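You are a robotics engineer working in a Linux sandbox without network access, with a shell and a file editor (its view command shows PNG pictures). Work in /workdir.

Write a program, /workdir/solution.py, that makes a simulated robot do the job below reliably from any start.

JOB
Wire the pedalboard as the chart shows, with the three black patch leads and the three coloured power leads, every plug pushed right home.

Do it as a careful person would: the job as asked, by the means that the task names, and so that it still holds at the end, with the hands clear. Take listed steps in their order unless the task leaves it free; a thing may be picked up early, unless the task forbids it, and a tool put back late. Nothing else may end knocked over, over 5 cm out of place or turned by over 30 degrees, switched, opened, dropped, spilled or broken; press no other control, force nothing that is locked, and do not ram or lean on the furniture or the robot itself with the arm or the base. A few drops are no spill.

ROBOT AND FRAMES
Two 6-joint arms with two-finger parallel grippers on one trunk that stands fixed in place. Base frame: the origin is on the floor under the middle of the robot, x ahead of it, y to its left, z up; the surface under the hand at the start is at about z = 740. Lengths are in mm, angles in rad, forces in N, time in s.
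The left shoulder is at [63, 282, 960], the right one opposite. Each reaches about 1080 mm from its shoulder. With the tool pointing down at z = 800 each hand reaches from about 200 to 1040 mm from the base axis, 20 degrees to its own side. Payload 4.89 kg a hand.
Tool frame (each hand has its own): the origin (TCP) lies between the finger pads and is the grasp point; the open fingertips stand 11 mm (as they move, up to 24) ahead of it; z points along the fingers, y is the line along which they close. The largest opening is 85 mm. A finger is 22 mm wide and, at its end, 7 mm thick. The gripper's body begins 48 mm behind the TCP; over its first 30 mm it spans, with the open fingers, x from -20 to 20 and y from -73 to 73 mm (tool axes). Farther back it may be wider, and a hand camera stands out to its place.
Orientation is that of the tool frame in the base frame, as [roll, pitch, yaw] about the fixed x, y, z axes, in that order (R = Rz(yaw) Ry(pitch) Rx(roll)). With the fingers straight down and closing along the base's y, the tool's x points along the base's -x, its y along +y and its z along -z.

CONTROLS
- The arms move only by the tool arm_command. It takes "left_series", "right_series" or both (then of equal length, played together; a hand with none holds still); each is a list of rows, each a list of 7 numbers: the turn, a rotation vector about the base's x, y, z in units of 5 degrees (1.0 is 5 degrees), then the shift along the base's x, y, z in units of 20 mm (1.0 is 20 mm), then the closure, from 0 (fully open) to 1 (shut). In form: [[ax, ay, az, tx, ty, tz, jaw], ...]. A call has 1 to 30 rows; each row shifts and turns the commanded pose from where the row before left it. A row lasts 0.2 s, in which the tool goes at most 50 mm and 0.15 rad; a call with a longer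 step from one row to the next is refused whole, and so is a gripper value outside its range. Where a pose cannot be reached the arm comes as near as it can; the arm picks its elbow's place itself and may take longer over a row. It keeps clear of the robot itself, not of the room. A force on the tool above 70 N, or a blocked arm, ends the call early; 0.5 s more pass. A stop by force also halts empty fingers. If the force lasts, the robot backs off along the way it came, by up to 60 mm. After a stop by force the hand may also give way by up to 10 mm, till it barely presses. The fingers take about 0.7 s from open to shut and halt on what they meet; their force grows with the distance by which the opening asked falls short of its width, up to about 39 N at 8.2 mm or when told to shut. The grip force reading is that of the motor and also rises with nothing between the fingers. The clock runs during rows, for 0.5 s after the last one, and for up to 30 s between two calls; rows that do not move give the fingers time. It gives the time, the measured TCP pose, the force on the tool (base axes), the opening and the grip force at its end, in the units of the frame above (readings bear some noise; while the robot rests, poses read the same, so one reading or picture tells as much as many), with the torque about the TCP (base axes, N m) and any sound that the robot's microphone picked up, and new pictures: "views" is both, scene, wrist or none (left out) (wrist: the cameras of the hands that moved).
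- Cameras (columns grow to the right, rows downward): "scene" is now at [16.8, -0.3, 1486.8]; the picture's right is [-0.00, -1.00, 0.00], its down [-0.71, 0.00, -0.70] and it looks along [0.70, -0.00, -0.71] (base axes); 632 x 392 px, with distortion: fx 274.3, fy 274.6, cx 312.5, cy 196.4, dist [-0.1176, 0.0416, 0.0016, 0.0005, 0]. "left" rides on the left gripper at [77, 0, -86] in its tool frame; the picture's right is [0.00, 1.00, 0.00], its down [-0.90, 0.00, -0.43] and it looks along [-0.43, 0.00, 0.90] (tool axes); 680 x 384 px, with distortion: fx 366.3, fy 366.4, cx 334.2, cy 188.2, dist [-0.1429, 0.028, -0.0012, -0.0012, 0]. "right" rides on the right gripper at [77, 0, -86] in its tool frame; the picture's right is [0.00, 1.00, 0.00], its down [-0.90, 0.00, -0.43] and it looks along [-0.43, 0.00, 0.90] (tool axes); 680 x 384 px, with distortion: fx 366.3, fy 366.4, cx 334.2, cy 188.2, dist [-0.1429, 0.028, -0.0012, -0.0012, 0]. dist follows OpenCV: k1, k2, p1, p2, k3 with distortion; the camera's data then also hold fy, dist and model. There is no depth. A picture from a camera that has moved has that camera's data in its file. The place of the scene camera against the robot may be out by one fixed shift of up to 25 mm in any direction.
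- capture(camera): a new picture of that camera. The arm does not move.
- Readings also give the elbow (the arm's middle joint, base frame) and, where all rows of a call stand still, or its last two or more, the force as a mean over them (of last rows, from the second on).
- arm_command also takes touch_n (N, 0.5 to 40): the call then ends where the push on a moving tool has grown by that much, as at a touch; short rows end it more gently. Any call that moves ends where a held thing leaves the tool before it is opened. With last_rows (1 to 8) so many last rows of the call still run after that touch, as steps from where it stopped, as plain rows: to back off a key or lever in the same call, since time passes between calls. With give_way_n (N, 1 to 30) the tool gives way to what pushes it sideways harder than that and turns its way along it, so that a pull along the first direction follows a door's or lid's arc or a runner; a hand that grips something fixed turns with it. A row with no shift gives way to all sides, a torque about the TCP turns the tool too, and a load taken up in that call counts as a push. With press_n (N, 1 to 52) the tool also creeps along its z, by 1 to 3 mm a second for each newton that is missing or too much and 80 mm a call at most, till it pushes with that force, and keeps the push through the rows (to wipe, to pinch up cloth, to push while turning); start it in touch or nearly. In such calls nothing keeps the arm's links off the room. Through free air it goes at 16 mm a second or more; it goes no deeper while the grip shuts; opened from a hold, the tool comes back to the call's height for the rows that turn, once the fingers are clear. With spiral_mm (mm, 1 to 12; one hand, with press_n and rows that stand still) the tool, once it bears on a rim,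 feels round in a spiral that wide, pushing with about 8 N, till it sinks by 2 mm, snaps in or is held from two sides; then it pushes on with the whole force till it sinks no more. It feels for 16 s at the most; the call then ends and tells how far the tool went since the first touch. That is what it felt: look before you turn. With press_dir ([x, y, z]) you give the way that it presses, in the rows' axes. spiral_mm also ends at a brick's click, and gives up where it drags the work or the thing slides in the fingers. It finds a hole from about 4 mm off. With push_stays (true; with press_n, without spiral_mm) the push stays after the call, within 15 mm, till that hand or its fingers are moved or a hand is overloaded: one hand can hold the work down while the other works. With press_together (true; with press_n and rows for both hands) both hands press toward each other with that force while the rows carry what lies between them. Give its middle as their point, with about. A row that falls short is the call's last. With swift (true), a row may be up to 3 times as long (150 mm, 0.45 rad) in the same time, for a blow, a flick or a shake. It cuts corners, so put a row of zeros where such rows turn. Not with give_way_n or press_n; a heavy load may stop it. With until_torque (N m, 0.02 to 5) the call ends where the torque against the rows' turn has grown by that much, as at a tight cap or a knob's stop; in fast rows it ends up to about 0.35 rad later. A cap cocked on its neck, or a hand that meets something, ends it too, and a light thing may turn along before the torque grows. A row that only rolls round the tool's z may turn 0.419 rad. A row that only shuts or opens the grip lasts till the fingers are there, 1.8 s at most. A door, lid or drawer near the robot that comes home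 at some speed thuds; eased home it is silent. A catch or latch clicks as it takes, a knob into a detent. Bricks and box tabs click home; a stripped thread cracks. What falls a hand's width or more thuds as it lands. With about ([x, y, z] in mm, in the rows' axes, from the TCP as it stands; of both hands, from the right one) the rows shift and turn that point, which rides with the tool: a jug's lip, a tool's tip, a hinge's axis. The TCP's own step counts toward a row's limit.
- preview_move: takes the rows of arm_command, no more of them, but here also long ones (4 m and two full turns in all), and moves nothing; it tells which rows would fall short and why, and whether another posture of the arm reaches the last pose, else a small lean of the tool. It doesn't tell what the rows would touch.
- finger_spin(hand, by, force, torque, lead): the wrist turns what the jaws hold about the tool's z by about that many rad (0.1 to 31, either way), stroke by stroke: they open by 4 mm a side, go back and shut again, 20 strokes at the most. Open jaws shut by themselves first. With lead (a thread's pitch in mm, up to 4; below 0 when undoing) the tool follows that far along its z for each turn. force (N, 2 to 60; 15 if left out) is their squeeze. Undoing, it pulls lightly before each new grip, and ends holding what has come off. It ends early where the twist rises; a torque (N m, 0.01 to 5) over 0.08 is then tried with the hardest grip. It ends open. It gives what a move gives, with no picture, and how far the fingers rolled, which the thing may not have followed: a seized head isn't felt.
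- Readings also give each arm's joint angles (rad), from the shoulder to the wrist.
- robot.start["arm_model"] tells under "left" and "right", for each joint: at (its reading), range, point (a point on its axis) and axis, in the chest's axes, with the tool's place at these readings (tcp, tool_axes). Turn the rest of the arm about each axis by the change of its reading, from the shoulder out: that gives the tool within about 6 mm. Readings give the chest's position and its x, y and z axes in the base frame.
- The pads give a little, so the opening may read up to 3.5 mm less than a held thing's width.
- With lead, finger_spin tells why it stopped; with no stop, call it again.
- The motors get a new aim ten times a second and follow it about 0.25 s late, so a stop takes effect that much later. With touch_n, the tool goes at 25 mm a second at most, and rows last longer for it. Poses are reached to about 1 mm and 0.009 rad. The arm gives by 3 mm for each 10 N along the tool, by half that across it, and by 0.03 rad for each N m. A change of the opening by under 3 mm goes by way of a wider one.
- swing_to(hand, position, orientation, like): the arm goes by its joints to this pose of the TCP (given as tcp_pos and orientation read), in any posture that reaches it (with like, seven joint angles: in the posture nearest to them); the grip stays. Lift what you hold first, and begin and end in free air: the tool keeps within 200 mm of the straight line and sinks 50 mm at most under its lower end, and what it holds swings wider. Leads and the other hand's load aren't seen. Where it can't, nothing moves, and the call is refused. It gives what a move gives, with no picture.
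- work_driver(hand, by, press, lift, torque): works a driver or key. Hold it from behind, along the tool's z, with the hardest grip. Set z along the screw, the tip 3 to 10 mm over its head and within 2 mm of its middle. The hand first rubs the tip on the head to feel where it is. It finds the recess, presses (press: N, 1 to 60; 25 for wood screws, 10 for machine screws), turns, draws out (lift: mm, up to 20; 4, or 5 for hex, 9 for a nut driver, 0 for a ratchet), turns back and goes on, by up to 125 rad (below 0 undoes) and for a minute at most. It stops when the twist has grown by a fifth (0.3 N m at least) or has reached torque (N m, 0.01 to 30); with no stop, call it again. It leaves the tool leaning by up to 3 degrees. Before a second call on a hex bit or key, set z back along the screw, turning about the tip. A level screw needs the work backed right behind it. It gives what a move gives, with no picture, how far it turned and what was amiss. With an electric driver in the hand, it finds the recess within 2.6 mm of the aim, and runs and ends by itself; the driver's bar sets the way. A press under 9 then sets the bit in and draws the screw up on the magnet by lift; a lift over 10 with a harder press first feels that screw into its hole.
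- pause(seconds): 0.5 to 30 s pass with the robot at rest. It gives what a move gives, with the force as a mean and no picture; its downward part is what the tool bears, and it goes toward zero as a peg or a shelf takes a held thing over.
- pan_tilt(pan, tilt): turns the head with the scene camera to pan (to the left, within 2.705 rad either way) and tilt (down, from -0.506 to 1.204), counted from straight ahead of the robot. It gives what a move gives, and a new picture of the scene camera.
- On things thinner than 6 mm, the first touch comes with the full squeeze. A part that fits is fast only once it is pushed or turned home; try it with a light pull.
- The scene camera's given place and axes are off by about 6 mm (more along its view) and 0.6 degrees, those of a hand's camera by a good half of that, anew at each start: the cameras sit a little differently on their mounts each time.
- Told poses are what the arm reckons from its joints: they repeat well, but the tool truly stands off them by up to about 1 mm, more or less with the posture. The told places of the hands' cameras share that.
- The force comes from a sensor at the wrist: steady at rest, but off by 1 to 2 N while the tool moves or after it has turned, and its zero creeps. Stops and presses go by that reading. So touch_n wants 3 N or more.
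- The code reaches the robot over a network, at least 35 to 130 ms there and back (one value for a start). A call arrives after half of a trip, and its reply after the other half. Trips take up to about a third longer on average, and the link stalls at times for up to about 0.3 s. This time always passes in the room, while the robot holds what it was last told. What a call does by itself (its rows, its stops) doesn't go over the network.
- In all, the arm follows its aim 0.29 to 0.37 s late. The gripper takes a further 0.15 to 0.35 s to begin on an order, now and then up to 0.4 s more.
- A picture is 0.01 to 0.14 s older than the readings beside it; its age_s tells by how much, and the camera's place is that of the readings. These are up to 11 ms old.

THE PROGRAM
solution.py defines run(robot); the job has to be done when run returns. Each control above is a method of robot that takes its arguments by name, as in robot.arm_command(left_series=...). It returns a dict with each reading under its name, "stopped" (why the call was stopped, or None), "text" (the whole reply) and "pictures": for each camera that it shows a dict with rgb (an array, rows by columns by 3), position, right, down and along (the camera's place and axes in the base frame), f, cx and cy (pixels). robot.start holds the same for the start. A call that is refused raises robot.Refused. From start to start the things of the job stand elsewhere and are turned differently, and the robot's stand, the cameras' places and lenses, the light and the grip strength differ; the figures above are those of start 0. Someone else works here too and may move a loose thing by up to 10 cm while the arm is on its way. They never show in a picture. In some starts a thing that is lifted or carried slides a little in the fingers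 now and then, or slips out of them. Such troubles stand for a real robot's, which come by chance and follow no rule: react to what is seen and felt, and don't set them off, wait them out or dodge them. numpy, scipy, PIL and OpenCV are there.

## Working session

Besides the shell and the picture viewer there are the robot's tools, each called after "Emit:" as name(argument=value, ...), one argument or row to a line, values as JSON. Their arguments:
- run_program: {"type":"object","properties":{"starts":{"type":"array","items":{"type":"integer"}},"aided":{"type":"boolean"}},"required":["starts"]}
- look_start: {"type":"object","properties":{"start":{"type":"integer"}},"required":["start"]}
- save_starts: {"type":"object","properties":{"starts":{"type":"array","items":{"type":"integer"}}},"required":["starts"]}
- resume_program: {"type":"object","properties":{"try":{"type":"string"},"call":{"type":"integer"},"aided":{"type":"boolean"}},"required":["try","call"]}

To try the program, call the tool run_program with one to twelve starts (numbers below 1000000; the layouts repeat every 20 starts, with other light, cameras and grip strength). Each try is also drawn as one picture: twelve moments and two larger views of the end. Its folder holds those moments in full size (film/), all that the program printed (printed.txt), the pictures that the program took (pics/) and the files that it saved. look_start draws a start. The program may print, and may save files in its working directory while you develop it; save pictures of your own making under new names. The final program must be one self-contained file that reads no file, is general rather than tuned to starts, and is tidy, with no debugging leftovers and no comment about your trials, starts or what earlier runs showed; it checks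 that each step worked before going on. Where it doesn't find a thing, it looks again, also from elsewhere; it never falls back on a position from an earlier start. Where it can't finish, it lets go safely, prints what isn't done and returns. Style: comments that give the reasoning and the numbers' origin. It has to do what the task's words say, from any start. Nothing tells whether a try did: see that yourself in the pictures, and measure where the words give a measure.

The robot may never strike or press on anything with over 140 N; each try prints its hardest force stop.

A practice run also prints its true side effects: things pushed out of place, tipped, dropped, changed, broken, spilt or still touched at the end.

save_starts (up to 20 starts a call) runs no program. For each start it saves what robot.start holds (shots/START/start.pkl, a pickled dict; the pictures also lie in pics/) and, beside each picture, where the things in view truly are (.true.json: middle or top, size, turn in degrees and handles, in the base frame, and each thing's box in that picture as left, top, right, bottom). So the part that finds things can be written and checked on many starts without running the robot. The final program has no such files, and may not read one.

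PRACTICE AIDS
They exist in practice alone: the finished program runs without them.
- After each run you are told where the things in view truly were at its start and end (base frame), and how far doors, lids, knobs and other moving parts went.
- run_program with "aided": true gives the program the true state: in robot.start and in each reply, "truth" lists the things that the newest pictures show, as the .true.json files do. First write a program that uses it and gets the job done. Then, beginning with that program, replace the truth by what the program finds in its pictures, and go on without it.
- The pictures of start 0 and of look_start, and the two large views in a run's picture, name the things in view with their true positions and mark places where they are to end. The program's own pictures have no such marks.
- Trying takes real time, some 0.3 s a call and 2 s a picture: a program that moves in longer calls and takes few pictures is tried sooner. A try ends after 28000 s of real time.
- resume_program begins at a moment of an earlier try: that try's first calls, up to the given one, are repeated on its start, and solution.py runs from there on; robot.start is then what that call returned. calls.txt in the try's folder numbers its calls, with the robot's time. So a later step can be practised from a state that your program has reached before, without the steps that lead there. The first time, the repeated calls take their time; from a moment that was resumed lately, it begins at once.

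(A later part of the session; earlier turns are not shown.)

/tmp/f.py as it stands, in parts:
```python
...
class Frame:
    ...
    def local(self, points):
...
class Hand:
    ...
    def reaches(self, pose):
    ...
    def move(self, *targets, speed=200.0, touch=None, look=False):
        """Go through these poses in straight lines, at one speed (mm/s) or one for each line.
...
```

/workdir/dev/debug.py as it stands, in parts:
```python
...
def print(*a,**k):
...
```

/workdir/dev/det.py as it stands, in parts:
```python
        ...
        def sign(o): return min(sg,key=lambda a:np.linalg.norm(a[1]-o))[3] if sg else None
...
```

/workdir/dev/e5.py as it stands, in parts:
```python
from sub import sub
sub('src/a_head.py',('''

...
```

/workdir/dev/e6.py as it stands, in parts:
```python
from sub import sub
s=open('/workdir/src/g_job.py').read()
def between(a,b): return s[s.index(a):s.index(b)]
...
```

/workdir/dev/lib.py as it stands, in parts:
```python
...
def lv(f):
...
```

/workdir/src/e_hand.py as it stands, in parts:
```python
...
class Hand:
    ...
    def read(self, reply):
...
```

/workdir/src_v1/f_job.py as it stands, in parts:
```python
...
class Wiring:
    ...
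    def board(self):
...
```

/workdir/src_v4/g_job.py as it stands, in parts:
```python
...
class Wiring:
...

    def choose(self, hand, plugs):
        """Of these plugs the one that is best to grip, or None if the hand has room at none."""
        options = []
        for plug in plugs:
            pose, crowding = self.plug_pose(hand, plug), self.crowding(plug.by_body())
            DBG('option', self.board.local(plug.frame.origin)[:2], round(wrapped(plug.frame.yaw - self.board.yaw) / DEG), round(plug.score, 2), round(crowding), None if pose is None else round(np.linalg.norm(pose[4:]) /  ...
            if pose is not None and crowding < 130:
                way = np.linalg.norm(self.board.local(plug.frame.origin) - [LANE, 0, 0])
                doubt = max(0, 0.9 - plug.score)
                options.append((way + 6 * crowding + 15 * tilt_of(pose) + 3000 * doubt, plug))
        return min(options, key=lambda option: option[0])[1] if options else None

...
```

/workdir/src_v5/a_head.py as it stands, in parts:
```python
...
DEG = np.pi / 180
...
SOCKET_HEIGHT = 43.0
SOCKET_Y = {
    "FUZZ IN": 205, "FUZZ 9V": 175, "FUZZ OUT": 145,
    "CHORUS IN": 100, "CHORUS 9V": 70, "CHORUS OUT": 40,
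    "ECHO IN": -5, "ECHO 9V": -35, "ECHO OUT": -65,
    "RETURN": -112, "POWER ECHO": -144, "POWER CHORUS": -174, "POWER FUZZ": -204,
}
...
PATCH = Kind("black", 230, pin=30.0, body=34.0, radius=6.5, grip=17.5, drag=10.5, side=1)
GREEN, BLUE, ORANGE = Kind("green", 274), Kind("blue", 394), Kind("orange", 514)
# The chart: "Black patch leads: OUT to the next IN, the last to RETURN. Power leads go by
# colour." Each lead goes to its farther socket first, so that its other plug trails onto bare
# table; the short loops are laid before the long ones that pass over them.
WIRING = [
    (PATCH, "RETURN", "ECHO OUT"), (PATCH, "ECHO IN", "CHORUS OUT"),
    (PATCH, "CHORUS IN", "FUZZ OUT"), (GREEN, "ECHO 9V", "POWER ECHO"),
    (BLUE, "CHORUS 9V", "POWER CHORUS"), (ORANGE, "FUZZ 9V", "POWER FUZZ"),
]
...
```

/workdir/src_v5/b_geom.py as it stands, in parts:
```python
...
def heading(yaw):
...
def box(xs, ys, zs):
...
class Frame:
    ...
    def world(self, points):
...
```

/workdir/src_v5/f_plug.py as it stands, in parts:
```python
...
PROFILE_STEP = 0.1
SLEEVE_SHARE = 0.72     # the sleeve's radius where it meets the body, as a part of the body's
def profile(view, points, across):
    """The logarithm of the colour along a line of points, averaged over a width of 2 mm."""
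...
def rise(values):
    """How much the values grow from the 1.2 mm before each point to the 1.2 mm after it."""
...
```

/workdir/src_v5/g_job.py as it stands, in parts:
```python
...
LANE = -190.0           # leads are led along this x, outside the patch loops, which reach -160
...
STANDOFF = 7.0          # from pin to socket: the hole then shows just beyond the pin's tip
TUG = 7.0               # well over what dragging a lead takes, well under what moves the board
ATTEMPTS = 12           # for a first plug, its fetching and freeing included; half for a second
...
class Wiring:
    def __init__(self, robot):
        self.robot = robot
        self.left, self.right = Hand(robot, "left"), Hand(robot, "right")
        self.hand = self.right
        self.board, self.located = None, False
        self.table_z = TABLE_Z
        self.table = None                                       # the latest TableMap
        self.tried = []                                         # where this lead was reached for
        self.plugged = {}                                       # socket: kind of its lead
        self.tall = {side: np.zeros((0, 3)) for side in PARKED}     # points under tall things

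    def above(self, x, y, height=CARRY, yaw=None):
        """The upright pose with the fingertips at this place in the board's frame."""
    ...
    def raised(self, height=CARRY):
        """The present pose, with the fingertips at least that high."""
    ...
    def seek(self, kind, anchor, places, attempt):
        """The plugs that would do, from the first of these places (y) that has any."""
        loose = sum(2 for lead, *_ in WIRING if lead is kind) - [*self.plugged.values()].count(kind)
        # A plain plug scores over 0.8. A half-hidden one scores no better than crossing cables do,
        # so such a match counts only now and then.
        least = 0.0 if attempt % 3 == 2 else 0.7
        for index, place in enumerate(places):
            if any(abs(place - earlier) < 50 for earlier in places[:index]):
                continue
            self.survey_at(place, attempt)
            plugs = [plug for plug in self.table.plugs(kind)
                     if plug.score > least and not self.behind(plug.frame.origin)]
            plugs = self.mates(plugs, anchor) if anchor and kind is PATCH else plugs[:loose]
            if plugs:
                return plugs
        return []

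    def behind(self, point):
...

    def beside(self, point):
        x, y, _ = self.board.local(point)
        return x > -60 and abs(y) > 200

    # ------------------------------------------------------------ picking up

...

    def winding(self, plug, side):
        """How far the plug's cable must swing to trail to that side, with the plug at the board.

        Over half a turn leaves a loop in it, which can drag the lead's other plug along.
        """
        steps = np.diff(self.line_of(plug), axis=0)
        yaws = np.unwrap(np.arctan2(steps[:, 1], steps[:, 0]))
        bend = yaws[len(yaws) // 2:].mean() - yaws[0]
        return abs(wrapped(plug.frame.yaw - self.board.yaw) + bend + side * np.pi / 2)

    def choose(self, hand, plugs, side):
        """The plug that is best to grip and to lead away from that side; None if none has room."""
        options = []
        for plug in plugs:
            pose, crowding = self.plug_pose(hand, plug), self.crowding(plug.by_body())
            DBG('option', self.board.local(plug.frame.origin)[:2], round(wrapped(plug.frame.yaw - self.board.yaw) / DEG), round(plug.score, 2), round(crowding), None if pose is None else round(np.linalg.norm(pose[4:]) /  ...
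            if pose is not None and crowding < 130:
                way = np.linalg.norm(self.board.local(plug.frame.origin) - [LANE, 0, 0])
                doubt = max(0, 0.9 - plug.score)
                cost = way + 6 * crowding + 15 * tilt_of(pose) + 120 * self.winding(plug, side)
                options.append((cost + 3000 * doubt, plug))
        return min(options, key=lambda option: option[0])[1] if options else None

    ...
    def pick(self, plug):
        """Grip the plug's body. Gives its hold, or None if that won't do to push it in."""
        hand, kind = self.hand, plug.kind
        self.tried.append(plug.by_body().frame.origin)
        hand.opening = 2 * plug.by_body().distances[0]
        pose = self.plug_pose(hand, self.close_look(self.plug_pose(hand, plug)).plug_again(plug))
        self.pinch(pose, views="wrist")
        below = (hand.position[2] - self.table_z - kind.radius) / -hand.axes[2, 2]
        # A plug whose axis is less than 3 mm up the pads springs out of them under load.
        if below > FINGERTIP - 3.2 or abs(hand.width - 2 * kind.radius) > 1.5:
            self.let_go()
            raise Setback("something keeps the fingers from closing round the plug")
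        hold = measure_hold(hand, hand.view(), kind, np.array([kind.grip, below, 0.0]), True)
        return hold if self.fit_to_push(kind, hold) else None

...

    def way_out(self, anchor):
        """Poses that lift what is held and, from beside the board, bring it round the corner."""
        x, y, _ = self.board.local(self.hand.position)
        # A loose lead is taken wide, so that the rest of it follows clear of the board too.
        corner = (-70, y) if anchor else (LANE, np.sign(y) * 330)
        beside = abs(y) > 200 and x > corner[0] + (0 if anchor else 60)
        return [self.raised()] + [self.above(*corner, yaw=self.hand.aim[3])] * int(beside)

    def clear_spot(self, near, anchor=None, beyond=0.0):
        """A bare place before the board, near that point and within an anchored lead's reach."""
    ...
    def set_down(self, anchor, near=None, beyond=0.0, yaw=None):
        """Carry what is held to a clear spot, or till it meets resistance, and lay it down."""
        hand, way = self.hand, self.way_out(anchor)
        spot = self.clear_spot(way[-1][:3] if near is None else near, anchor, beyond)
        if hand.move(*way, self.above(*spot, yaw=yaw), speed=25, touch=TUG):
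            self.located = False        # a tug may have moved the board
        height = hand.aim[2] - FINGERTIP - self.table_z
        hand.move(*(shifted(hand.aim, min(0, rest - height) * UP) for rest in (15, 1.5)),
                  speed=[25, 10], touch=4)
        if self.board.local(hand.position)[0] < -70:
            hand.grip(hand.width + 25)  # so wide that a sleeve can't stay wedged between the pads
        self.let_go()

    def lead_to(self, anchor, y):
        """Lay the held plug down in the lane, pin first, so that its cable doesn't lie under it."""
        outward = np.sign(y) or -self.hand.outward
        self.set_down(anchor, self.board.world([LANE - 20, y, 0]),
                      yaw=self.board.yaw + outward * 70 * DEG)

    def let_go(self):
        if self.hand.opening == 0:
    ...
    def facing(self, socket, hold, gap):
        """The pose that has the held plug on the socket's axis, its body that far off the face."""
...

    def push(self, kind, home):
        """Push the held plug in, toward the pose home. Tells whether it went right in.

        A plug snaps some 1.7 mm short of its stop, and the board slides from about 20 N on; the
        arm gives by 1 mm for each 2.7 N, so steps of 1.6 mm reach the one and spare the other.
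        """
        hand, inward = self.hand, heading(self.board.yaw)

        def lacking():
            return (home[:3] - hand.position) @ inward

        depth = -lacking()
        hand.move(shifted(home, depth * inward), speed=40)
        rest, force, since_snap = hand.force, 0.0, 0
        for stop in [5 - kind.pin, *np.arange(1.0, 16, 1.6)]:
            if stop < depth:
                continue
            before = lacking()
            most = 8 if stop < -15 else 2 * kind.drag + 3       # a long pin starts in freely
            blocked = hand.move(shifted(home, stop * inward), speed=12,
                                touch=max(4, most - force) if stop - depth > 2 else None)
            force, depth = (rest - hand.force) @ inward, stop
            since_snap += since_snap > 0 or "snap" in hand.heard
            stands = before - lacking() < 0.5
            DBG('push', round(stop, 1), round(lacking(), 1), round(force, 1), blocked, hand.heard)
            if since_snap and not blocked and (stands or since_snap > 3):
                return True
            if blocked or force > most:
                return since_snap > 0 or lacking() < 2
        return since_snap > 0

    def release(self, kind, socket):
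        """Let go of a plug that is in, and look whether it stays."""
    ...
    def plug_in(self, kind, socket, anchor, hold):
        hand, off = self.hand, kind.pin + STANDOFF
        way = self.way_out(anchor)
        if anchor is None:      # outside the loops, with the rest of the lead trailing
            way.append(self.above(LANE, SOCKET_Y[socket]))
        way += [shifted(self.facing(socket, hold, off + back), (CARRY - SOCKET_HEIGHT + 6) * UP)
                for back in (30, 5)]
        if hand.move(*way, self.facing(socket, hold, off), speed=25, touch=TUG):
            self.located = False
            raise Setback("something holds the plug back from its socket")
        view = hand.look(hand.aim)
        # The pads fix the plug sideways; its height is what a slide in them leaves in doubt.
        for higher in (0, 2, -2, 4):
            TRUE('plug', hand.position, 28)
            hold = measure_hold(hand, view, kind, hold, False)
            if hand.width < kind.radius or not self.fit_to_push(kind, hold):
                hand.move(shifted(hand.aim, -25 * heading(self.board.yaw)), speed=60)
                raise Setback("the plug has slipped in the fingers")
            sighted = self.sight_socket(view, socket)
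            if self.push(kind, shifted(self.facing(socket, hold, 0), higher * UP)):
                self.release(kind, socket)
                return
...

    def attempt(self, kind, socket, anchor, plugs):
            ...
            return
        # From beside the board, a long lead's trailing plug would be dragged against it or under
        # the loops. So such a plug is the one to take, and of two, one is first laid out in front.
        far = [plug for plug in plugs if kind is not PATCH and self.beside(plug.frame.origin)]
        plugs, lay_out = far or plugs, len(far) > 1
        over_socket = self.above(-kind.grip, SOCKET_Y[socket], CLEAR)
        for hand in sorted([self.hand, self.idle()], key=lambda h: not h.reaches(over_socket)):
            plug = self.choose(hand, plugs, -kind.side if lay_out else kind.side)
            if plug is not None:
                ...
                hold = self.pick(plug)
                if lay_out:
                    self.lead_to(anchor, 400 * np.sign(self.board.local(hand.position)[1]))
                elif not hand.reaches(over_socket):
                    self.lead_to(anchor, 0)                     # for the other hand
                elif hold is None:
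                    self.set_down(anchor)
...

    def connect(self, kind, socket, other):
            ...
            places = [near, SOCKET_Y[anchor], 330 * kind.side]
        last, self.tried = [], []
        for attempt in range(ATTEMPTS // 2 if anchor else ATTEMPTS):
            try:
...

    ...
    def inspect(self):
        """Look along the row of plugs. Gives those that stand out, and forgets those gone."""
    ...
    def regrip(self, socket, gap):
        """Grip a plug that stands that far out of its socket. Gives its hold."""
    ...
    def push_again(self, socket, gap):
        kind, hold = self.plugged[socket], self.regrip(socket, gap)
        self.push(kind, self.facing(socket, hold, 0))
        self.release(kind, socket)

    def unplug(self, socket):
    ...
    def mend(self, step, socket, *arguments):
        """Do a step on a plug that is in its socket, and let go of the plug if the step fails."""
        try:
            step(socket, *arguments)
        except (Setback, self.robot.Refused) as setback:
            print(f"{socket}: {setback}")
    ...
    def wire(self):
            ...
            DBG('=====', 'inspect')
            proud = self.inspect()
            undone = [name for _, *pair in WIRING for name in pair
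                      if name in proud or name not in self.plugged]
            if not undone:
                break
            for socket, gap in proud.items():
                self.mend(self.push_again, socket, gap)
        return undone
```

```bash
cd /workdir && python dev/vs.py 3 0.85 020_start87:9,10,35,36,37,39,41,43,45,46,47,52; grep -n -A40 '===== CHORUS IN' runs/020_start87/log.txt | grep '#' | head -50 | cut -c1-160
```

```text
225:   # ===== CHORUS IN
227-   # view 34
229-   # view 35
231-   # view 36
232-   # option [-100.1  331.3] 27 1.01 139 0 wind 46
233-   # option [-121.5  355.4] 58 0.99 132 0 wind 312
234-   # option [-100.1  331.3] 27 1.01 139 None wind 46
235-   # option [-121.5  355.4] 58 0.99 132 None wind 312
236-   # draw PIN 0.0 4
238-   # view 37
239-   # pick [713.9 397.2 745.4] [-0.7 -0.1] 51 1.03
240-   # true []
244-   # pinch 0.0 6.5 [-0.7 -0.5  0. ]
251-   # view 38
253-   # view 39
255-   # view 40
256-   # option [-239.3  325.5] 57 1.08 108 0 wind 298
257-   # option [-215.9  295.8] 25 1.07 117 0 wind 40
259-   # view 41
260-   # pick [614.  349.  745.4] [0.1 0. ] 19 1.02
261-   # true []
265-   # pinch 0.10000000000002274 12.8 [ 0.5 -0.2  0.1]
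436:   # ===== CHORUS IN
439-   # board [(1.15, array([800.,  35., 740.])), (1.15, array([800.,  35., 740.])), (1.15, array([800.,  35., 740.])), (0.97, array([1236.,   42.,  740.]))]
441-   # view 85
442-   # board [(1.21, array([797.,  31., 740.])), (1.21, array([797.,  31., 740.])), (1.11, array([791.,  33., 740.]))]
444-   # view 86
445-   # sockets [6.] 1.0 0.14 [795.7  30.8 740.4] -6.34 [ 2.6 -1.7 -3.5] [0.3 0.4 0.3]
447-   # view 87
448-   # sockets [6. 4.] 1.0 0.14 [795.7  30.8 740.4] -6.34 [ 2.6 -1.7 -3.5] [0.3 0.4 0.3]
450-   # view 88
452-   # view 89
454-   # view 90
455-   # option [-237.6  262.8] 38 1.08 0 0 wind 132
456-   # option [-224.6  217. ] -1 1.07 80 0 wind 81
458-   # view 91
459-   # pick [589.1 318.5 745.4] [ 0.6 -0. ] 32 1.03
460-   # true []
464-   # pinch 0.0 12.8 [ 0.1 -0.2  0. ]
465-   # view 92
466-   # edge 1.27
467-   # hold [18.5 17.1] -1.3 0.53
472-   # view 93
473-   # true []
474-   # edge 1.01
475-   # hold [18.6 17. ] -1.4 0.47
476-   # hole [-0.  -0.2]
```

View /workdir/v/a.png

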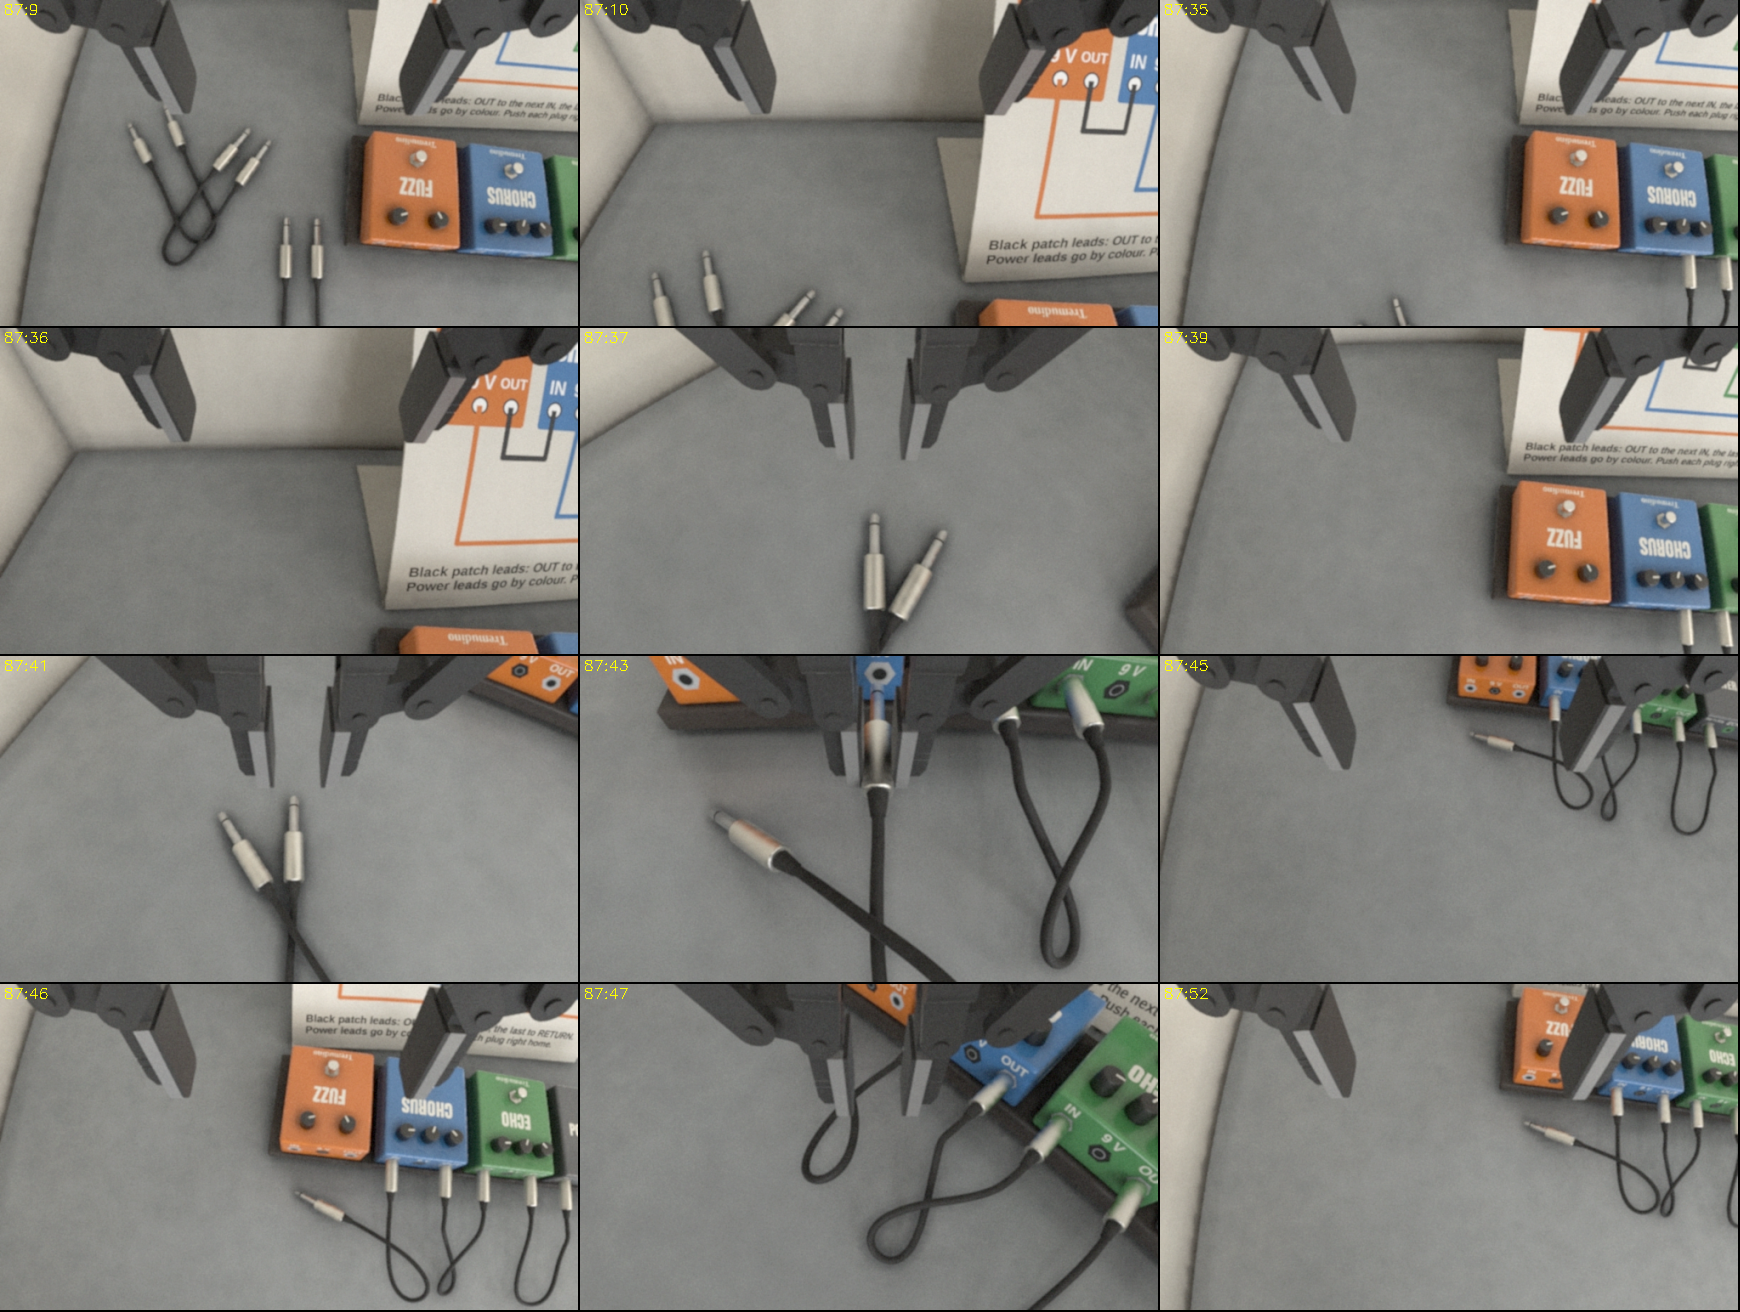

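```bash
cd /workdir && grep -n -A45 '===== FUZZ OUT' runs/020_start87/log.txt | grep -v '> ' | head -32 | cut -c1-160; cat dev/off.py; cat dev/det.py | head -40
```

```text
297:   # ===== FUZZ OUT
299-   # view 45
301-   # view 46
302-   # mate [-66.6 131.8] 51.0 [69.4]
303-   # option [-50.2 172.6] 68 0.7 0 None wind 252
304-   # option [-50.2 172.6] 68 0.7 0 None wind 252
305-   # draw CABLE 88.0 0
307-   # view 47
308-   # cable 88.0 [695.   96.5 745.4] [37.8 -0.2] 0.84
309-FUZZ OUT: the cable isn't where it was seen
312-   # view 48
314-   # view 49
316-   # view 50
318-   # view 51
320-   # view 52
322-   # view 53
324-   # view 54
325-   # mate [-59.2 127.3] 54.0 [39.8]
326-   # option [-48.5 169.9] 76 0.94 0 None wind 23
327-   # option [-48.5 169.9] 76 0.94 0 None wind 23
328-   # draw CABLE 96.0 0
330-   # view 55
331-   # cable 96.0 [706.3  79.7 745.4] [14.4 -0.2] 0.85
332-FUZZ OUT: the cable isn't where it was seen
335-   # view 56
337-   # view 57
339-   # view 58
341-   # view 59
342-   # mate [-62. 131.] 53.0 [32.3]
--
494:   # ===== FUZZ OUT
496-   # view 95
# offline job: off(run, views, plugged names)
exec(open('/workdir/dev/lib.py').read())
class _R:
    Refused=ValueError
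    def __init__(s): s.start=pickle.load(open('/workdir/shots/5/start.pkl','rb'))
def off(run,views,n):
    j=Wiring(_R()); vs=[lv(f'/workdir/runs/{run}/view{v:03d}.pkl') for v in views]
    j.board=vs[0].board; j.table_z=j.board.origin[2]; j.located=True
    j.hand=getattr(j,vs[0].d['side'])
    order=[(s,k) for k,*p in WIRING for s in p]; j.plugged=dict(order[:n])
    it=iter(vs); j.overlook=lambda *a: next(it)
    spots=[j.board.local(v.cast([[340,192]],j.board.origin,UP)[0]-[70,0,0])[:2] for v in vs]
    j.survey(spots); return j
from lib import *
import lib
# per-view detector test against the truth: det.py run-glob [step]
from multiprocessing import Pool
KINDS={'patch':PATCH,'green':GREEN,'blue':BLUE,'orange':ORANGE}
def one(f):
    v=lv(f); d=v.d
    if v.board is None or not d['truth'] or d['axes'][2,2]>-.85 or 0<d['width']<13.5: return []
    if d['width']<50 and abs(v.board.local(d['position'])[0]+18)<10: return []
    B=v.board; c=v.cast([[340,150]],745*UP,UP)[0]; far=d['width']>50
    hid=[box([BOARD_FRONT, BOARD_BACK], [-BOARD_HALF_WIDTH, BOARD_HALF_WIDTH],[0, PEDAL_FOOT]),box([0, PEDAL_DEPTH + 4], [-224, 224], [PEDAL_FOOT, PEDAL_TOP + 2]),box([-40,0],[-215,215],[35,51])]
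    m=TableMap([v],(c+box([-220,220],[-380,380],[0])) if far else d['position']+box([-90,90],[-90,90],[0]),B.origin[2],[B.world(h) for h in hid])
    res=[]
    for key,k in KINDS.items():
        T=[np.array(t['centre']) for t in d['truth'] if key in t['name'] and 'plug' in t['name']]
        sg=[]; lib.DBG2=lambda *a:sg.append(a)
        P=[p for p in m.plugs(k) if not(B.local(p.frame.origin)[0]>10 and abs(B.local(p.frame.origin)[1])<225)]; C=[p.frame.world([(k.pin-k.body-10)/2,0,0]) for p in P]
        def crop(c):
            pts=c+grid(np.arange(40,-40,-.6),np.arange(40,-40,-.6),[0])[:,:,0]; pts[...,2]=745
            return 255*(v.sample(v.rgb,pts)/255)**.75
        def sign(o): return min(sg,key=lambda a:np.linalg.norm(a[1]-o))[3] if sg else None
        for t in T:
            if t[2]>760 or m.at(m.seen.astype(float),t+box([-1,0,1],[-1,0,1],[0])*(k.body+4)).min()<1: continue
            hit=[p for p,c in zip(P,C) if np.linalg.norm((c-t)[:2])<7]
            if hit: res.append(('ok',key,f,hit[0].score,sign(hit[0].frame.origin),None))
            else: res.append(('miss',key,f,0,[a[3] for a in sg if np.linalg.norm(a[1]-t)<20][:3],crop(t)))
        for p,c in zip(P,C):
            if all(np.linalg.norm((c-t)[:2])>=7 for t in T) and (len(d['truth'])<16 or len(T)==(6 if k is PATCH else 2) or p.score<.85): res.append(('false',key,f,p.score,sign(p.frame.origin),crop(c)))
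    return res
fs=sorted(glob.glob(f'/workdir/runs/{sys.argv[1]}/view*.pkl'))
fs=[f for f in fs if not('013_start8' in f and 125<int(f[-7:-4])<235)][::int(sys.argv[2])]
R=sum(Pool(2).map(one,fs),[])
for key in KINDS:
    ok=[r for r in R if r[:2]==('ok',key)]
    if ok: print(key,len(ok),'score',np.percentile([r[3] for r in ok],[0,3,10,50]),'signs',np.percentile([r[4] for r in ok],[0,3,50],axis=0).T.round(2).tolist())
bad=sorted([r for r in R if r[0]!='ok'],key=lambda r:r[:2]); ims=[]
print(len(bad)); pickle.dump(bad,open('/tmp/bad.pkl','wb'))
for i,r in enumerate(bad[::max(1,-(-len(bad)//48))]):
    im=np.ascontiguousarray(r[5].astype(np.uint8)); cv2.putText(im,f"{r[0][0]} {r[1][:3]} {r[2].split('start')[1].replace('/view',':')[:-4]}",(1,10),0,.38,(255,255,0),1)
    s=r[4] if r[0]=='false' else (max(r[4],key=sum) if r[4] else '')
```

```bash
cd /workdir && python dev/vs.py 3 0.85 020_start80:89,90,94,99,100,105,106,107,108,109,112,113; grep -A75 '===== FUZZ 9V' runs/020_start80/log.txt | grep -v '> ' | grep 'option\|view' | head -50 | cut -c6-160 | tr '\n' ';'
```

```text
view 89;view 90;view 91;option [ 188.7 -430.5] -31 1.01 0 None wind 259;option [ 171.4 -459.7] -30 1.01 11 None wind 92;option [ 188.7 -430.5] -31 1.01 0 0 wind 259;option [ 171.4 -459.7] -30 1.01 11 0 wind 92;view 92;view 93;view 94;view 95;view 96;option [ 106.9 -423.8] -21 0.98 21 None wind 202;option [ 106.9 -423.8] -21 0.98 21 0 wind 202;view 97;view 98;view 99;view 100;option [-203.6 -186.5] -73 1.01 19 0 wind 206;option [-201.3   -0.3] 64 0.98 0 0 wind 145;view 101;view 102;view 133;view 134;view 135;view 136;view 137;view 138;option [-228.8 -260.6] -2 0.98 0 None wind 181;option [-156.5 -228.3] -75 0.84 83 0 wind 161;view 139;view 140;view 141;view 142;view 143;view 144;option [-282.5 -236.9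] -151 1.03 2 0 wind 212;view 145;view 146;
```

View /workdir/v/a.png

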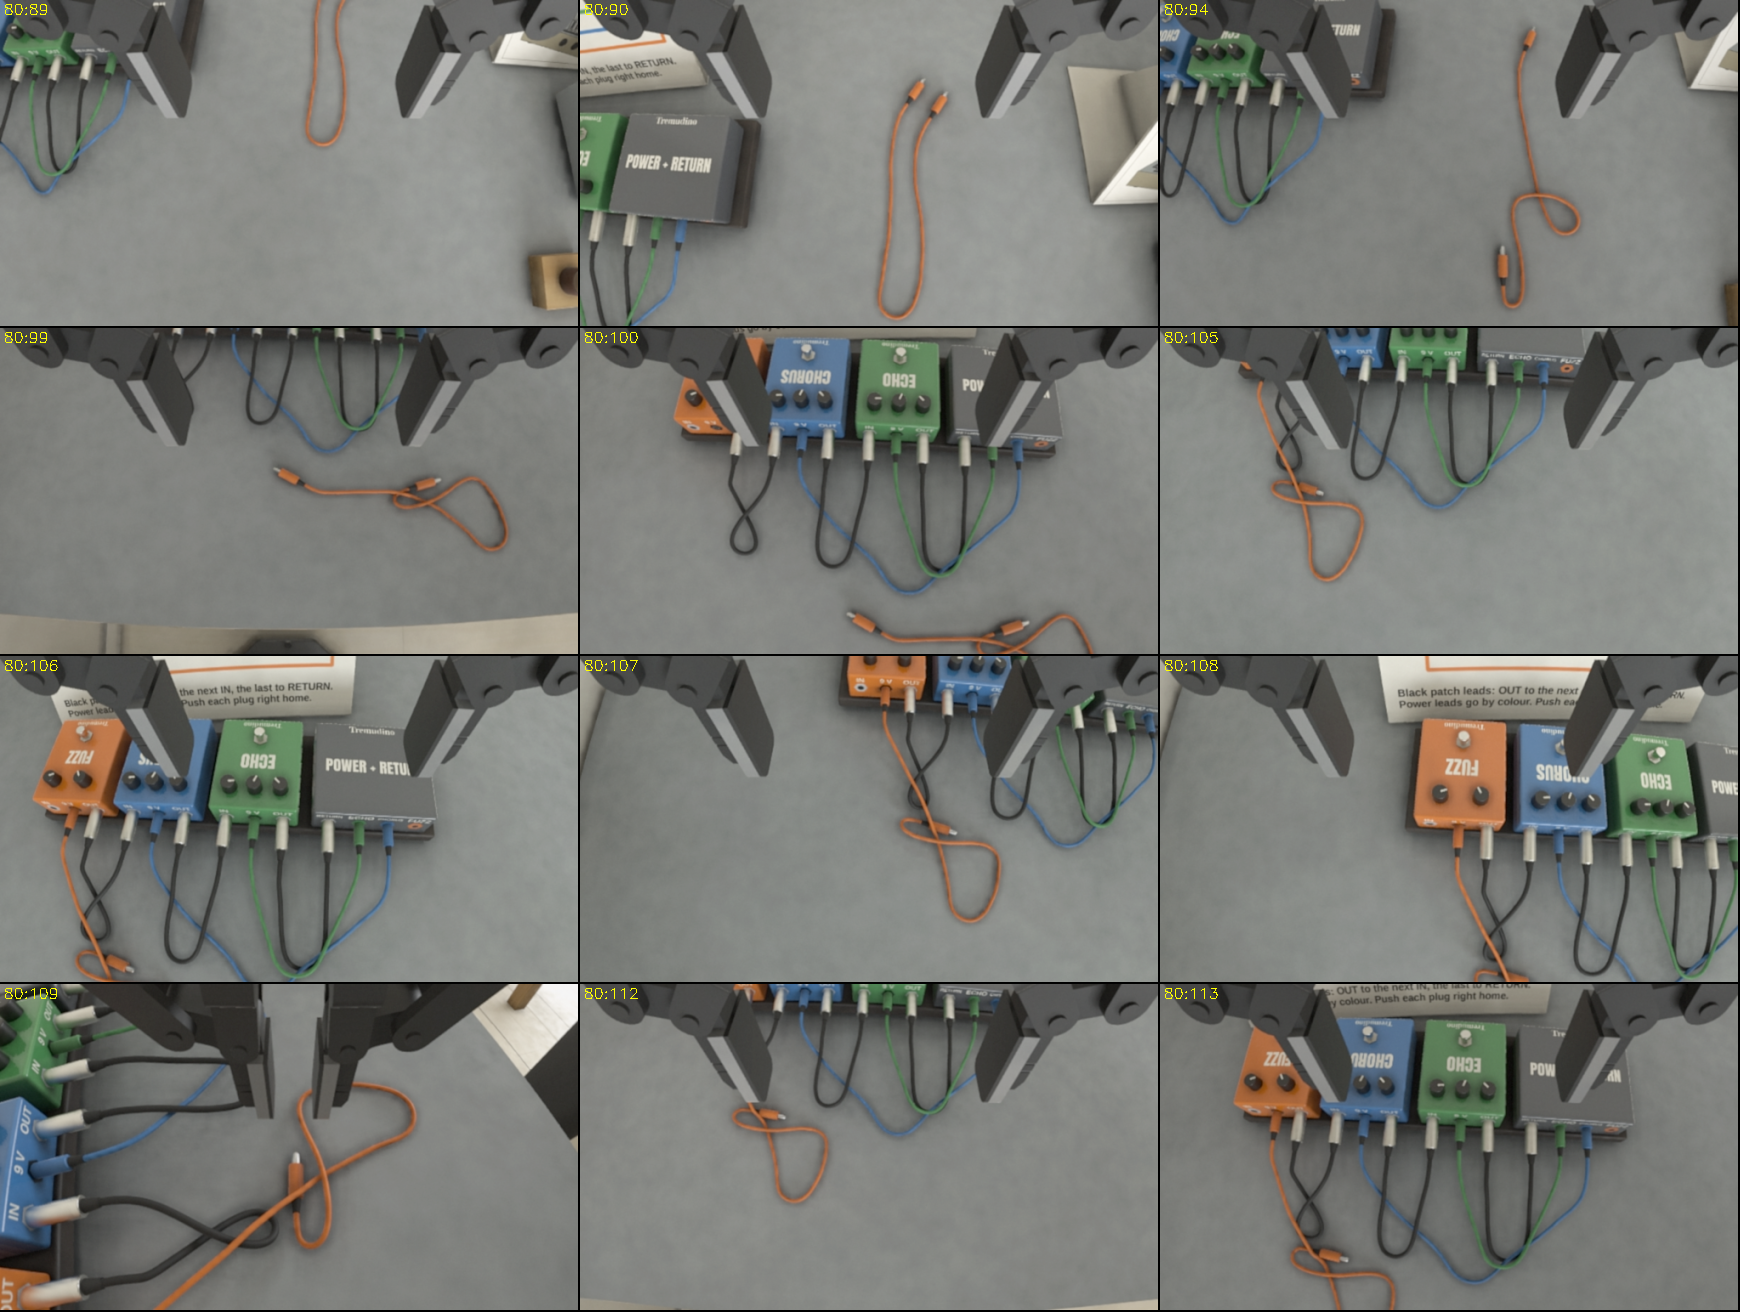

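```bash
cd /workdir && cat dev/after.py; python dev/after.py '020_*' 'POWER FUZZ' 0 4 0.62; sed -n '/view 93$/,/view 94$/p' runs/020_start80/log.txt | cut -c1-200
```

```text
# after.py 'run glob' SOCKET k : k-th view of that socket's section, all runs
import sys,glob,re,subprocess,os
args=[]
for r in sorted(glob.glob('/workdir/runs/'+sys.argv[1])):
    if not os.path.exists(r+'/log.txt'): continue
    for part in open(r+'/log.txt').read().split('=====')[1:]:
        if part.split('\n')[0].strip()==sys.argv[2]:
            v=re.findall(r'# view (\d+)',part)
            if len(v)>int(sys.argv[3]): args.append(f'{os.path.basename(r)}:{v[int(sys.argv[3])]}')
            break
subprocess.run(['python3','/workdir/dev/vs.py',sys.argv[4],sys.argv[5]]+args)
   # view 93
   # edge 1.55
   # hold [16.1 19.2] 0.7 0.85
> 257 t=798.6 r=1368 arm r n=30 {'touch_n': 7.0} p=[823.0, -443.8, 824.1] F=[0.4, 0.4, -0.6] w=9.9 g=36.5  
> 258 t=805.3 r=1382 arm r n=30 {'touch_n': 7.0} p=[684.8, -387.2, 823.8] F=[0.0, 0.0, 1.2] w=9.9 g=37.2  
> 259 t=812.1 r=1396 arm r n=30 {'touch_n': 7.0} p=[561.1, -350.4, 823.7] F=[0.0, -0.3, -0.5] w=9.9 g=37.1  
> 260 t=816.2 r=1405 arm r n=17 {'touch_n': 7.0} p=[542.2, -406.7, 823.8] F=[1.3, -0.9, -0.7] w=9.9 g=37.1  
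> 261 t=820.3 r=1414 arm r n=16 {'touch_n': 4.0} p=[542.3, -406.8, 767.7] F=[-0.7, 0.3, 0.6] w=9.9 g=36.8 stopped in row 16 (right hand): the force on the tool changed by as much as was asked; the 
> 262 t=821.7 r=1417 arm r n=1  p=[542.3, -406.8, 767.7] F=[-0.6, 0.4, -0.2] w=35.3 g=0.1  
> 263 t=823.4 r=1419 arm r n=5  p=[542.2, -406.6, 855.1] F=[0.3, 0.3, -0.1] w=35.3 g=0.2  
> 264 t=826.4 r=1423 arm r n=11  p=[641.4, -339.4, 999.2] F=[-2.9, 2.7, 0.4] w=85.1 g=0.1  
   # view 94
```

View /workdir/v/a.png

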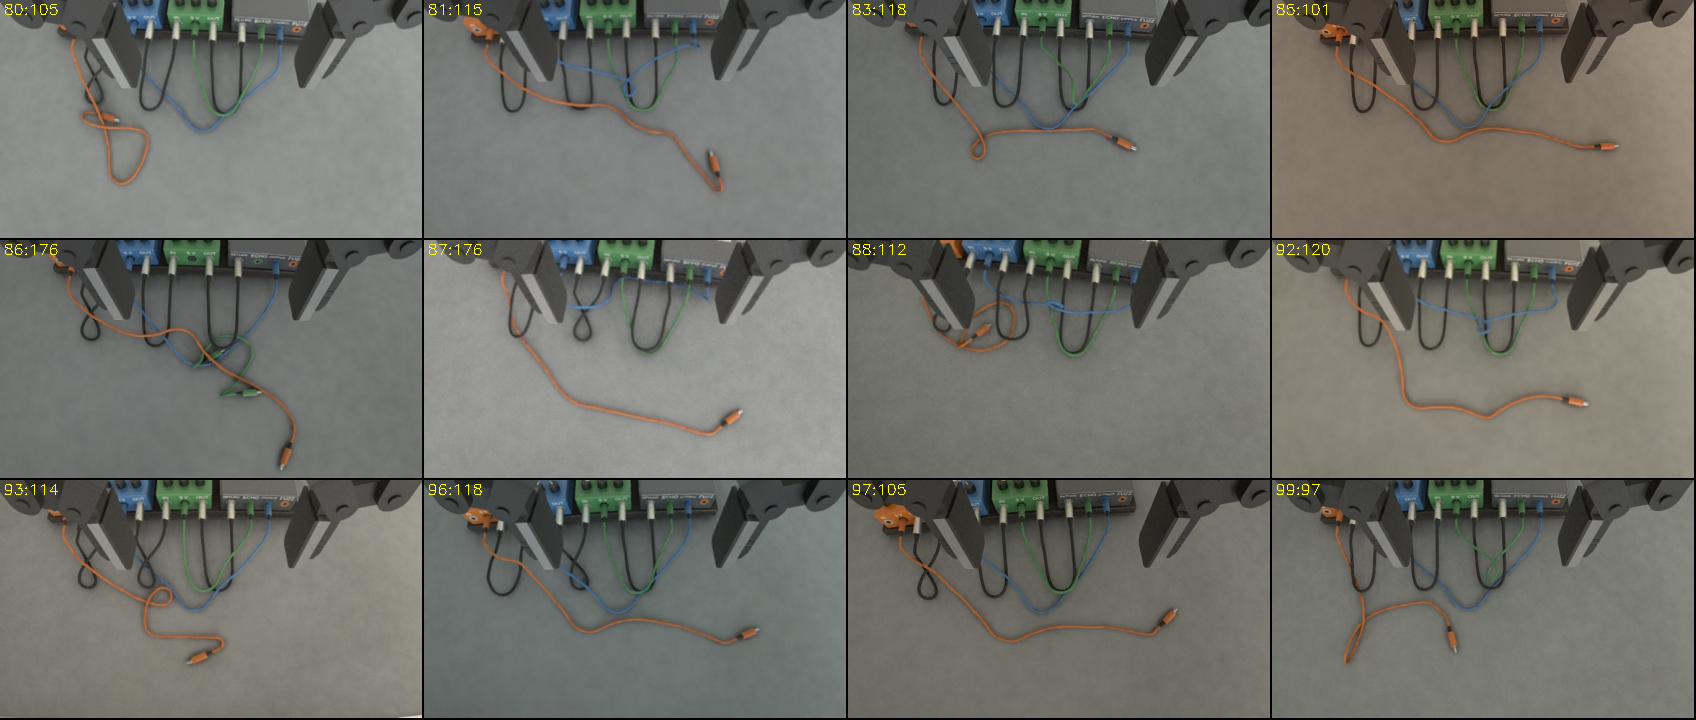

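```bash
cd /workdir && cat > dev/gap_eval.py <<'E'
exec(open('/workdir/dev/lib.py').read())
import re
order=dict((s,k) for k,*p in WIRING for s in p)
def mg(view, board, name, kind, mode):
    along = np.arange(-kind.body - kind.pin - 2, -kind.body + 6, PROFILE_STEP)
    height, across = SOCKET_HEIGHT + SLEEVE_SHARE * kind.radius, heading(board.yaw + np.pi / 2)
    line = board.world(box(along, [SOCKET_Y[name]], [height]))
    def re_(c):
        b,d=c.max(1),c.min(1)
        return rise((b if mode==0 else d) if kind is PATCH else 2*b-d)
    edges = max((re_(profile(view, line + aside * across, across)) - 0.05 * abs(aside)
                 for aside in (0, -2, 2, -4, 4)), key=np.max)
    return -kind.body - along[edges.argmax()], edges.max()
R={0:[],1:[]}
for r in sorted(glob.glob('/workdir/runs/01[79]_*')+glob.glob('/workdir/runs/020_*')):
    t=open(r+'/log.txt').read()
    for m in list(re.finditer(r'# view (\d+)\n   # gaps (.*)',t))[:1]:
        v=int(m[1]); names=[n for n in order if f"'{n}'" in m[2]]
        for mode in R:
            g={}
            for vv,mid in ((v-1,80),(v,-120)):
                V=lv(f'{r}/view{vv:03d}.pkl')
                for n in names:
                    if abs(SOCKET_Y[n]-mid)<100: g[n]=mg(V,V.board,n,order[n],mode)
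            ys,val=np.array([[SOCKET_Y[n],x[0]] for n,x in g.items()]).T
            f=least_squares(lambda x: val-x[0]-x[1]*ys/200,[0,0],loss='soft_l1',f_scale=.2).fun
            R[mode]+=[(r[-2:],n,round(a,1),round(g[n][1],2),order[n] is PATCH) for n,a in zip(g,f)]
for mode in R:
    for p in (True,False):
        a=np.array([x[2:4] for x in R[mode] if x[4]==p]); print(mode,p,len(a),np.percentile(a,[0,2,50,98,100],axis=0).T.round(2).tolist())
    print([x[:4] for x in R[mode] if abs(x[2])>.7])
E
python dev/gap_eval.py
```

```text
0 True 216 [[-0.6, -0.4, -0.1, 0.27, 2.2], [0.76, 0.81, 1.08, 1.41, 1.62]]
0 False 213 [[-0.4, -0.2, 0.1, 0.6, 1.3], [0.68, 0.71, 1.06, 1.4, 1.48]]
[('66', 'ECHO 9V', np.float64(0.8), np.float64(0.73)), ('67', 'CHORUS OUT', np.float64(1.4), np.float64(1.39)), ('80', 'FUZZ OUT', np.float64(2.2), np.float64(0.93)), ('88', 'FUZZ 9V', np.float64(1.3), np.float64(1.15))]
1 True 216 [[-0.5, -0.4, -0.1, 0.27, 1.8], [0.76, 0.82, 1.12, 1.59, 1.86]]
1 False 213 [[-0.4, -0.2, 0.1, 0.6, 1.3], [0.68, 0.71, 1.06, 1.4, 1.48]]
[('66', 'ECHO 9V', np.float64(0.8), np.float64(0.73)), ('67', 'CHORUS OUT', np.float64(1.4), np.float64(1.41)), ('80', 'FUZZ OUT', np.float64(1.8), np.float64(0.8)), ('88', 'FUZZ 9V', np.float64(1.3), np.float64(1.15))]
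```

```bash
cd /workdir && cat dev/sub.py; python - <<'E'
def sub(p,*pairs):
    s=open(p).read()
    for a,b in zip(pairs[::2],pairs[1::2]):
        assert s.count(a)==1,(s.count(a),a)
        s=s.replace(a,b)
    open(p,'w').write(s)
sub('src/a_head.py',
'''# colour." Each lead goes to its farther socket first, so that its other plug trails onto bare
# table; the short loops are laid before the long ones that pass over them.''',
'''# colour." The short loops are laid before the long ones that pass over them.''',
'''(GREEN, "ECHO 9V", "POWER ECHO"),
    (BLUE, "CHORUS 9V", "POWER CHORUS"), (ORANGE, "FUZZ 9V", "POWER FUZZ"),''',
'''(GREEN, "POWER ECHO", "ECHO 9V"),
    (BLUE, "POWER CHORUS", "CHORUS 9V"), (ORANGE, "POWER FUZZ", "FUZZ 9V"),''')
sub('src/g_job.py',
'''TUG = 7.0  ''','''PIN_FIRST = 70 * DEG    # a plug is turned toward where it is going, or it runs over its cable
TUG = 7.0  ''',
'''        self.plugged = {}   ''','''        self.waiting = None                                     # where its second plug was laid
        self.plugged = {}   ''',
'''else plugs[:loose]
''','''else plugs[:loose]
            if self.waiting is not None and attempt < ATTEMPTS - 4:     # at last either will do
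                plugs = [plug for plug in plugs
                         if np.linalg.norm((plug.frame.origin - self.waiting)[:2]) > 60]
''',
'''    def way_out(self, anchor):
        """Poses that lift what is held and, from beside the board, bring it round the corner."""
        x, y, _ = self.board.local(self.hand.position)
        # A loose lead is taken wide, so that the rest of it follows clear of the board too.
        corner = (-70, y) if anchor else (LANE, np.sign(y) * 330)
        beside = abs(y) > 200 and x > corner[0] + (0 if anchor else 60)
        return [self.raised()] + [self.above(*corner, yaw=self.hand.aim[3])] * int(beside)
''','''    def way_out(self, trailing):
        """Poses that lift what is held and, from beside the board, bring it round the corner."""
        x, y, _ = self.board.local(self.hand.position)
        way, yaw = [self.raised()], self.hand.aim[3]
        if abs(y) > 200 and trailing and x > LANE + 60:
            # Wide, so that the rest of the lead follows clear of the board too.
            way.append(self.above(LANE, np.sign(y) * 330, yaw=yaw))
        elif abs(y) > 200 and x > -70:
            if abs(yaw - self.board.yaw) < np.pi / 2:   # the camera swings away from the chart
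                yaw = self.board.yaw - np.sign(y) * PIN_FIRST
            way.append(self.above(-70, np.clip(y, -320, 320), yaw=yaw))
        return way
''',
'''        """Carry what is held to a clear spot, or till it meets resistance, and lay it down."""
        hand, way = self.hand, self.way_out(anchor)
        spot = self.clear_spot(way[-1][:3] if near is None else near, anchor, beyond)
        if hand.move(*way, self.above(*spot, yaw=yaw), speed=25, touch=TUG):
''','''        """Lay what is held down on a clear spot, by default the one that is soonest reached."""
        way = self.way_out(anchor is None)
        spot = self.clear_spot(way[-1][:3] if near is None else near, anchor, beyond)
        self.lay_down(*way, self.above(*spot, yaw=yaw))

    def spread(self, kind):
        """Lay the held plug down in the lane, as far along as leaves the lead's other plug be."""
        x, y, _ = self.board.local(self.hand.position)
        y += np.sqrt(max(0, (0.8 * kind.cable) ** 2 - (x - LANE) ** 2))
        spot = self.clear_spot(self.board.world([LANE - 30, np.clip(y, -330, 0), 0]))
        self.lay_down(*self.way_out(False), self.above(*spot, yaw=self.board.yaw + PIN_FIRST))
        self.waiting = self.hand.position

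    def lay_down(self, *way):
        """Carry what is held along these poses, or till it meets resistance, and lay it down."""
        hand = self.hand
        if hand.move(*way, speed=25, touch=TUG):
''',
'''    def lead_to(self, anchor, y):
        """Lay the held plug down in the lane, pin first, so that its cable doesn't lie under it."""
        outward = np.sign(y) or -self.hand.outward
        self.set_down(anchor, self.board.world([LANE - 20, y, 0]),
                      yaw=self.board.yaw + outward * 70 * DEG)

''','',
'''    def push(self, kind, home):
        """Push the held plug in, toward the pose home. Tells whether it went right in.
''','''    def push(self, kind, home, past=16.0):
        """Push the held plug toward the pose home, or so far past. Tells whether it went right in.
''',
'np.arange(1.0, 16, 1.6)','np.arange(1.0, past, 1.6)',
'''                return since_snap > 0 or lacking() < 2
        return since_snap > 0
''','''                break
        return since_snap > 0 or lacking() < 2 and (blocked or force > kind.drag + 3)
''',
'''        way = self.way_out(anchor)
        if anchor is None:      # outside the loops, with the rest of the lead trailing
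            way.append''','''        trailing = anchor is None and self.waiting is None
        way = self.way_out(trailing)
        if trailing:            # outside the loops, so that the other plug ends on bare table
            way.append''',
'''        # From beside the board, a long lead's trailing plug would be dragged against it or under
        # the loops. So such a plug is the one to take, and of two, one is first laid out in front.
        far = [plug for plug in plugs if kind is not PATCH and self.beside(plug.frame.origin)]
        plugs, lay_out = far or plugs, len(far) > 1
''','''        # A long lead's trailing plug would be dragged under the loops or caught in its own cable.
        # So its left plug first goes to wait in the lane, and then the right one goes in.
        spread = kind is not PATCH and anchor is None and self.waiting is None
''',
'''plugs, -kind.side if lay_out else kind.side)''','''plugs)''',
'''                if lay_out:
                    self.lead_to(anchor, 400 * np.sign(self.board.local(hand.position)[1]))
                elif not hand.reaches(over_socket):
                    self.lead_to(anchor, 0)                     # for the other hand
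''','''                if spread:
                    self.spread(kind)
                elif not hand.reaches(over_socket):             # it is passed to the other hand
                    self.set_down(anchor, self.board.world([LANE - 20, 0, 0]),
                                  yaw=self.board.yaw - hand.outward * PIN_FIRST)
''',
'''        last, self.tried = [], []
''','''        last, self.tried, self.waiting = [], [], None
''',
'''    def beside(self, point):
        x, y, _ = self.board.local(point)
        return x > -60 and abs(y) > 200

''','',
'''    def winding(self, plug, side):
        """How far the plug's cable must swing to trail to that side, with the plug at the board.
''','''    def winding(self, plug):
        """How far the plug's cable must swing to trail to its own side, with the plug at the board.
''',
'bend + side * np.pi / 2','bend + plug.kind.side * np.pi / 2',
'''    def choose(self, hand, plugs, side):
        """The plug that is best to grip and to lead away from that side; None if none has room."""
''','''    def choose(self, hand, plugs):
        """The plug that is best to grip and to lead away, or None if the hand has room at none."""
''',
'round(self.winding(plug, side) / DEG)','round(self.winding(plug) / DEG)',
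'120 * self.winding(plug, side)','120 * self.winding(plug)',
'''        kind, hold = self.plugged[socket], self.regrip(socket, gap)
        self.push(kind, self.facing(socket, hold, 0))
        self.release(kind, socket)
''','''        """Push a plug that seems to stand out. Tells whether it is then felt to be home."""
        kind, hold = self.plugged[socket], self.regrip(socket, gap)
        home = self.push(kind, self.facing(socket, hold, 0), past=7.0)
        self.release(kind, socket)
        return home
''',
'''            step(socket, *arguments)
''','''            return step(socket, *arguments)
''',
'''            self.let_go()

    def lay(''','''            self.let_go()
            return False

    def lay(''',
'''            proud = self.inspect()
''','''            proud = self.inspect()
            if proud:   # a cable that lies across a plug can mislead the eye, but not the hand
                home = [name for name in proud if self.mend(self.push_again, name, proud[name])]
                proud = self.inspect().keys() - home
''',
'''                break
            for socket, gap in proud.items():
                self.mend(self.push_again, socket, gap)
''','''                break
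''')
E
dev/mk.sh; dev/final.sh /tmp/f.py
```

```text
def sub(p,*pairs):
    p='/workdir/'+p; s=open(p).read()
    for a,b in pairs:
        assert s.count(a)==1,(p,a,s.count(a))
        s=s.replace(a,b)
    open(p,'w').write(s)
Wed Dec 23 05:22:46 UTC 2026
1490 /tmp/f.py
```

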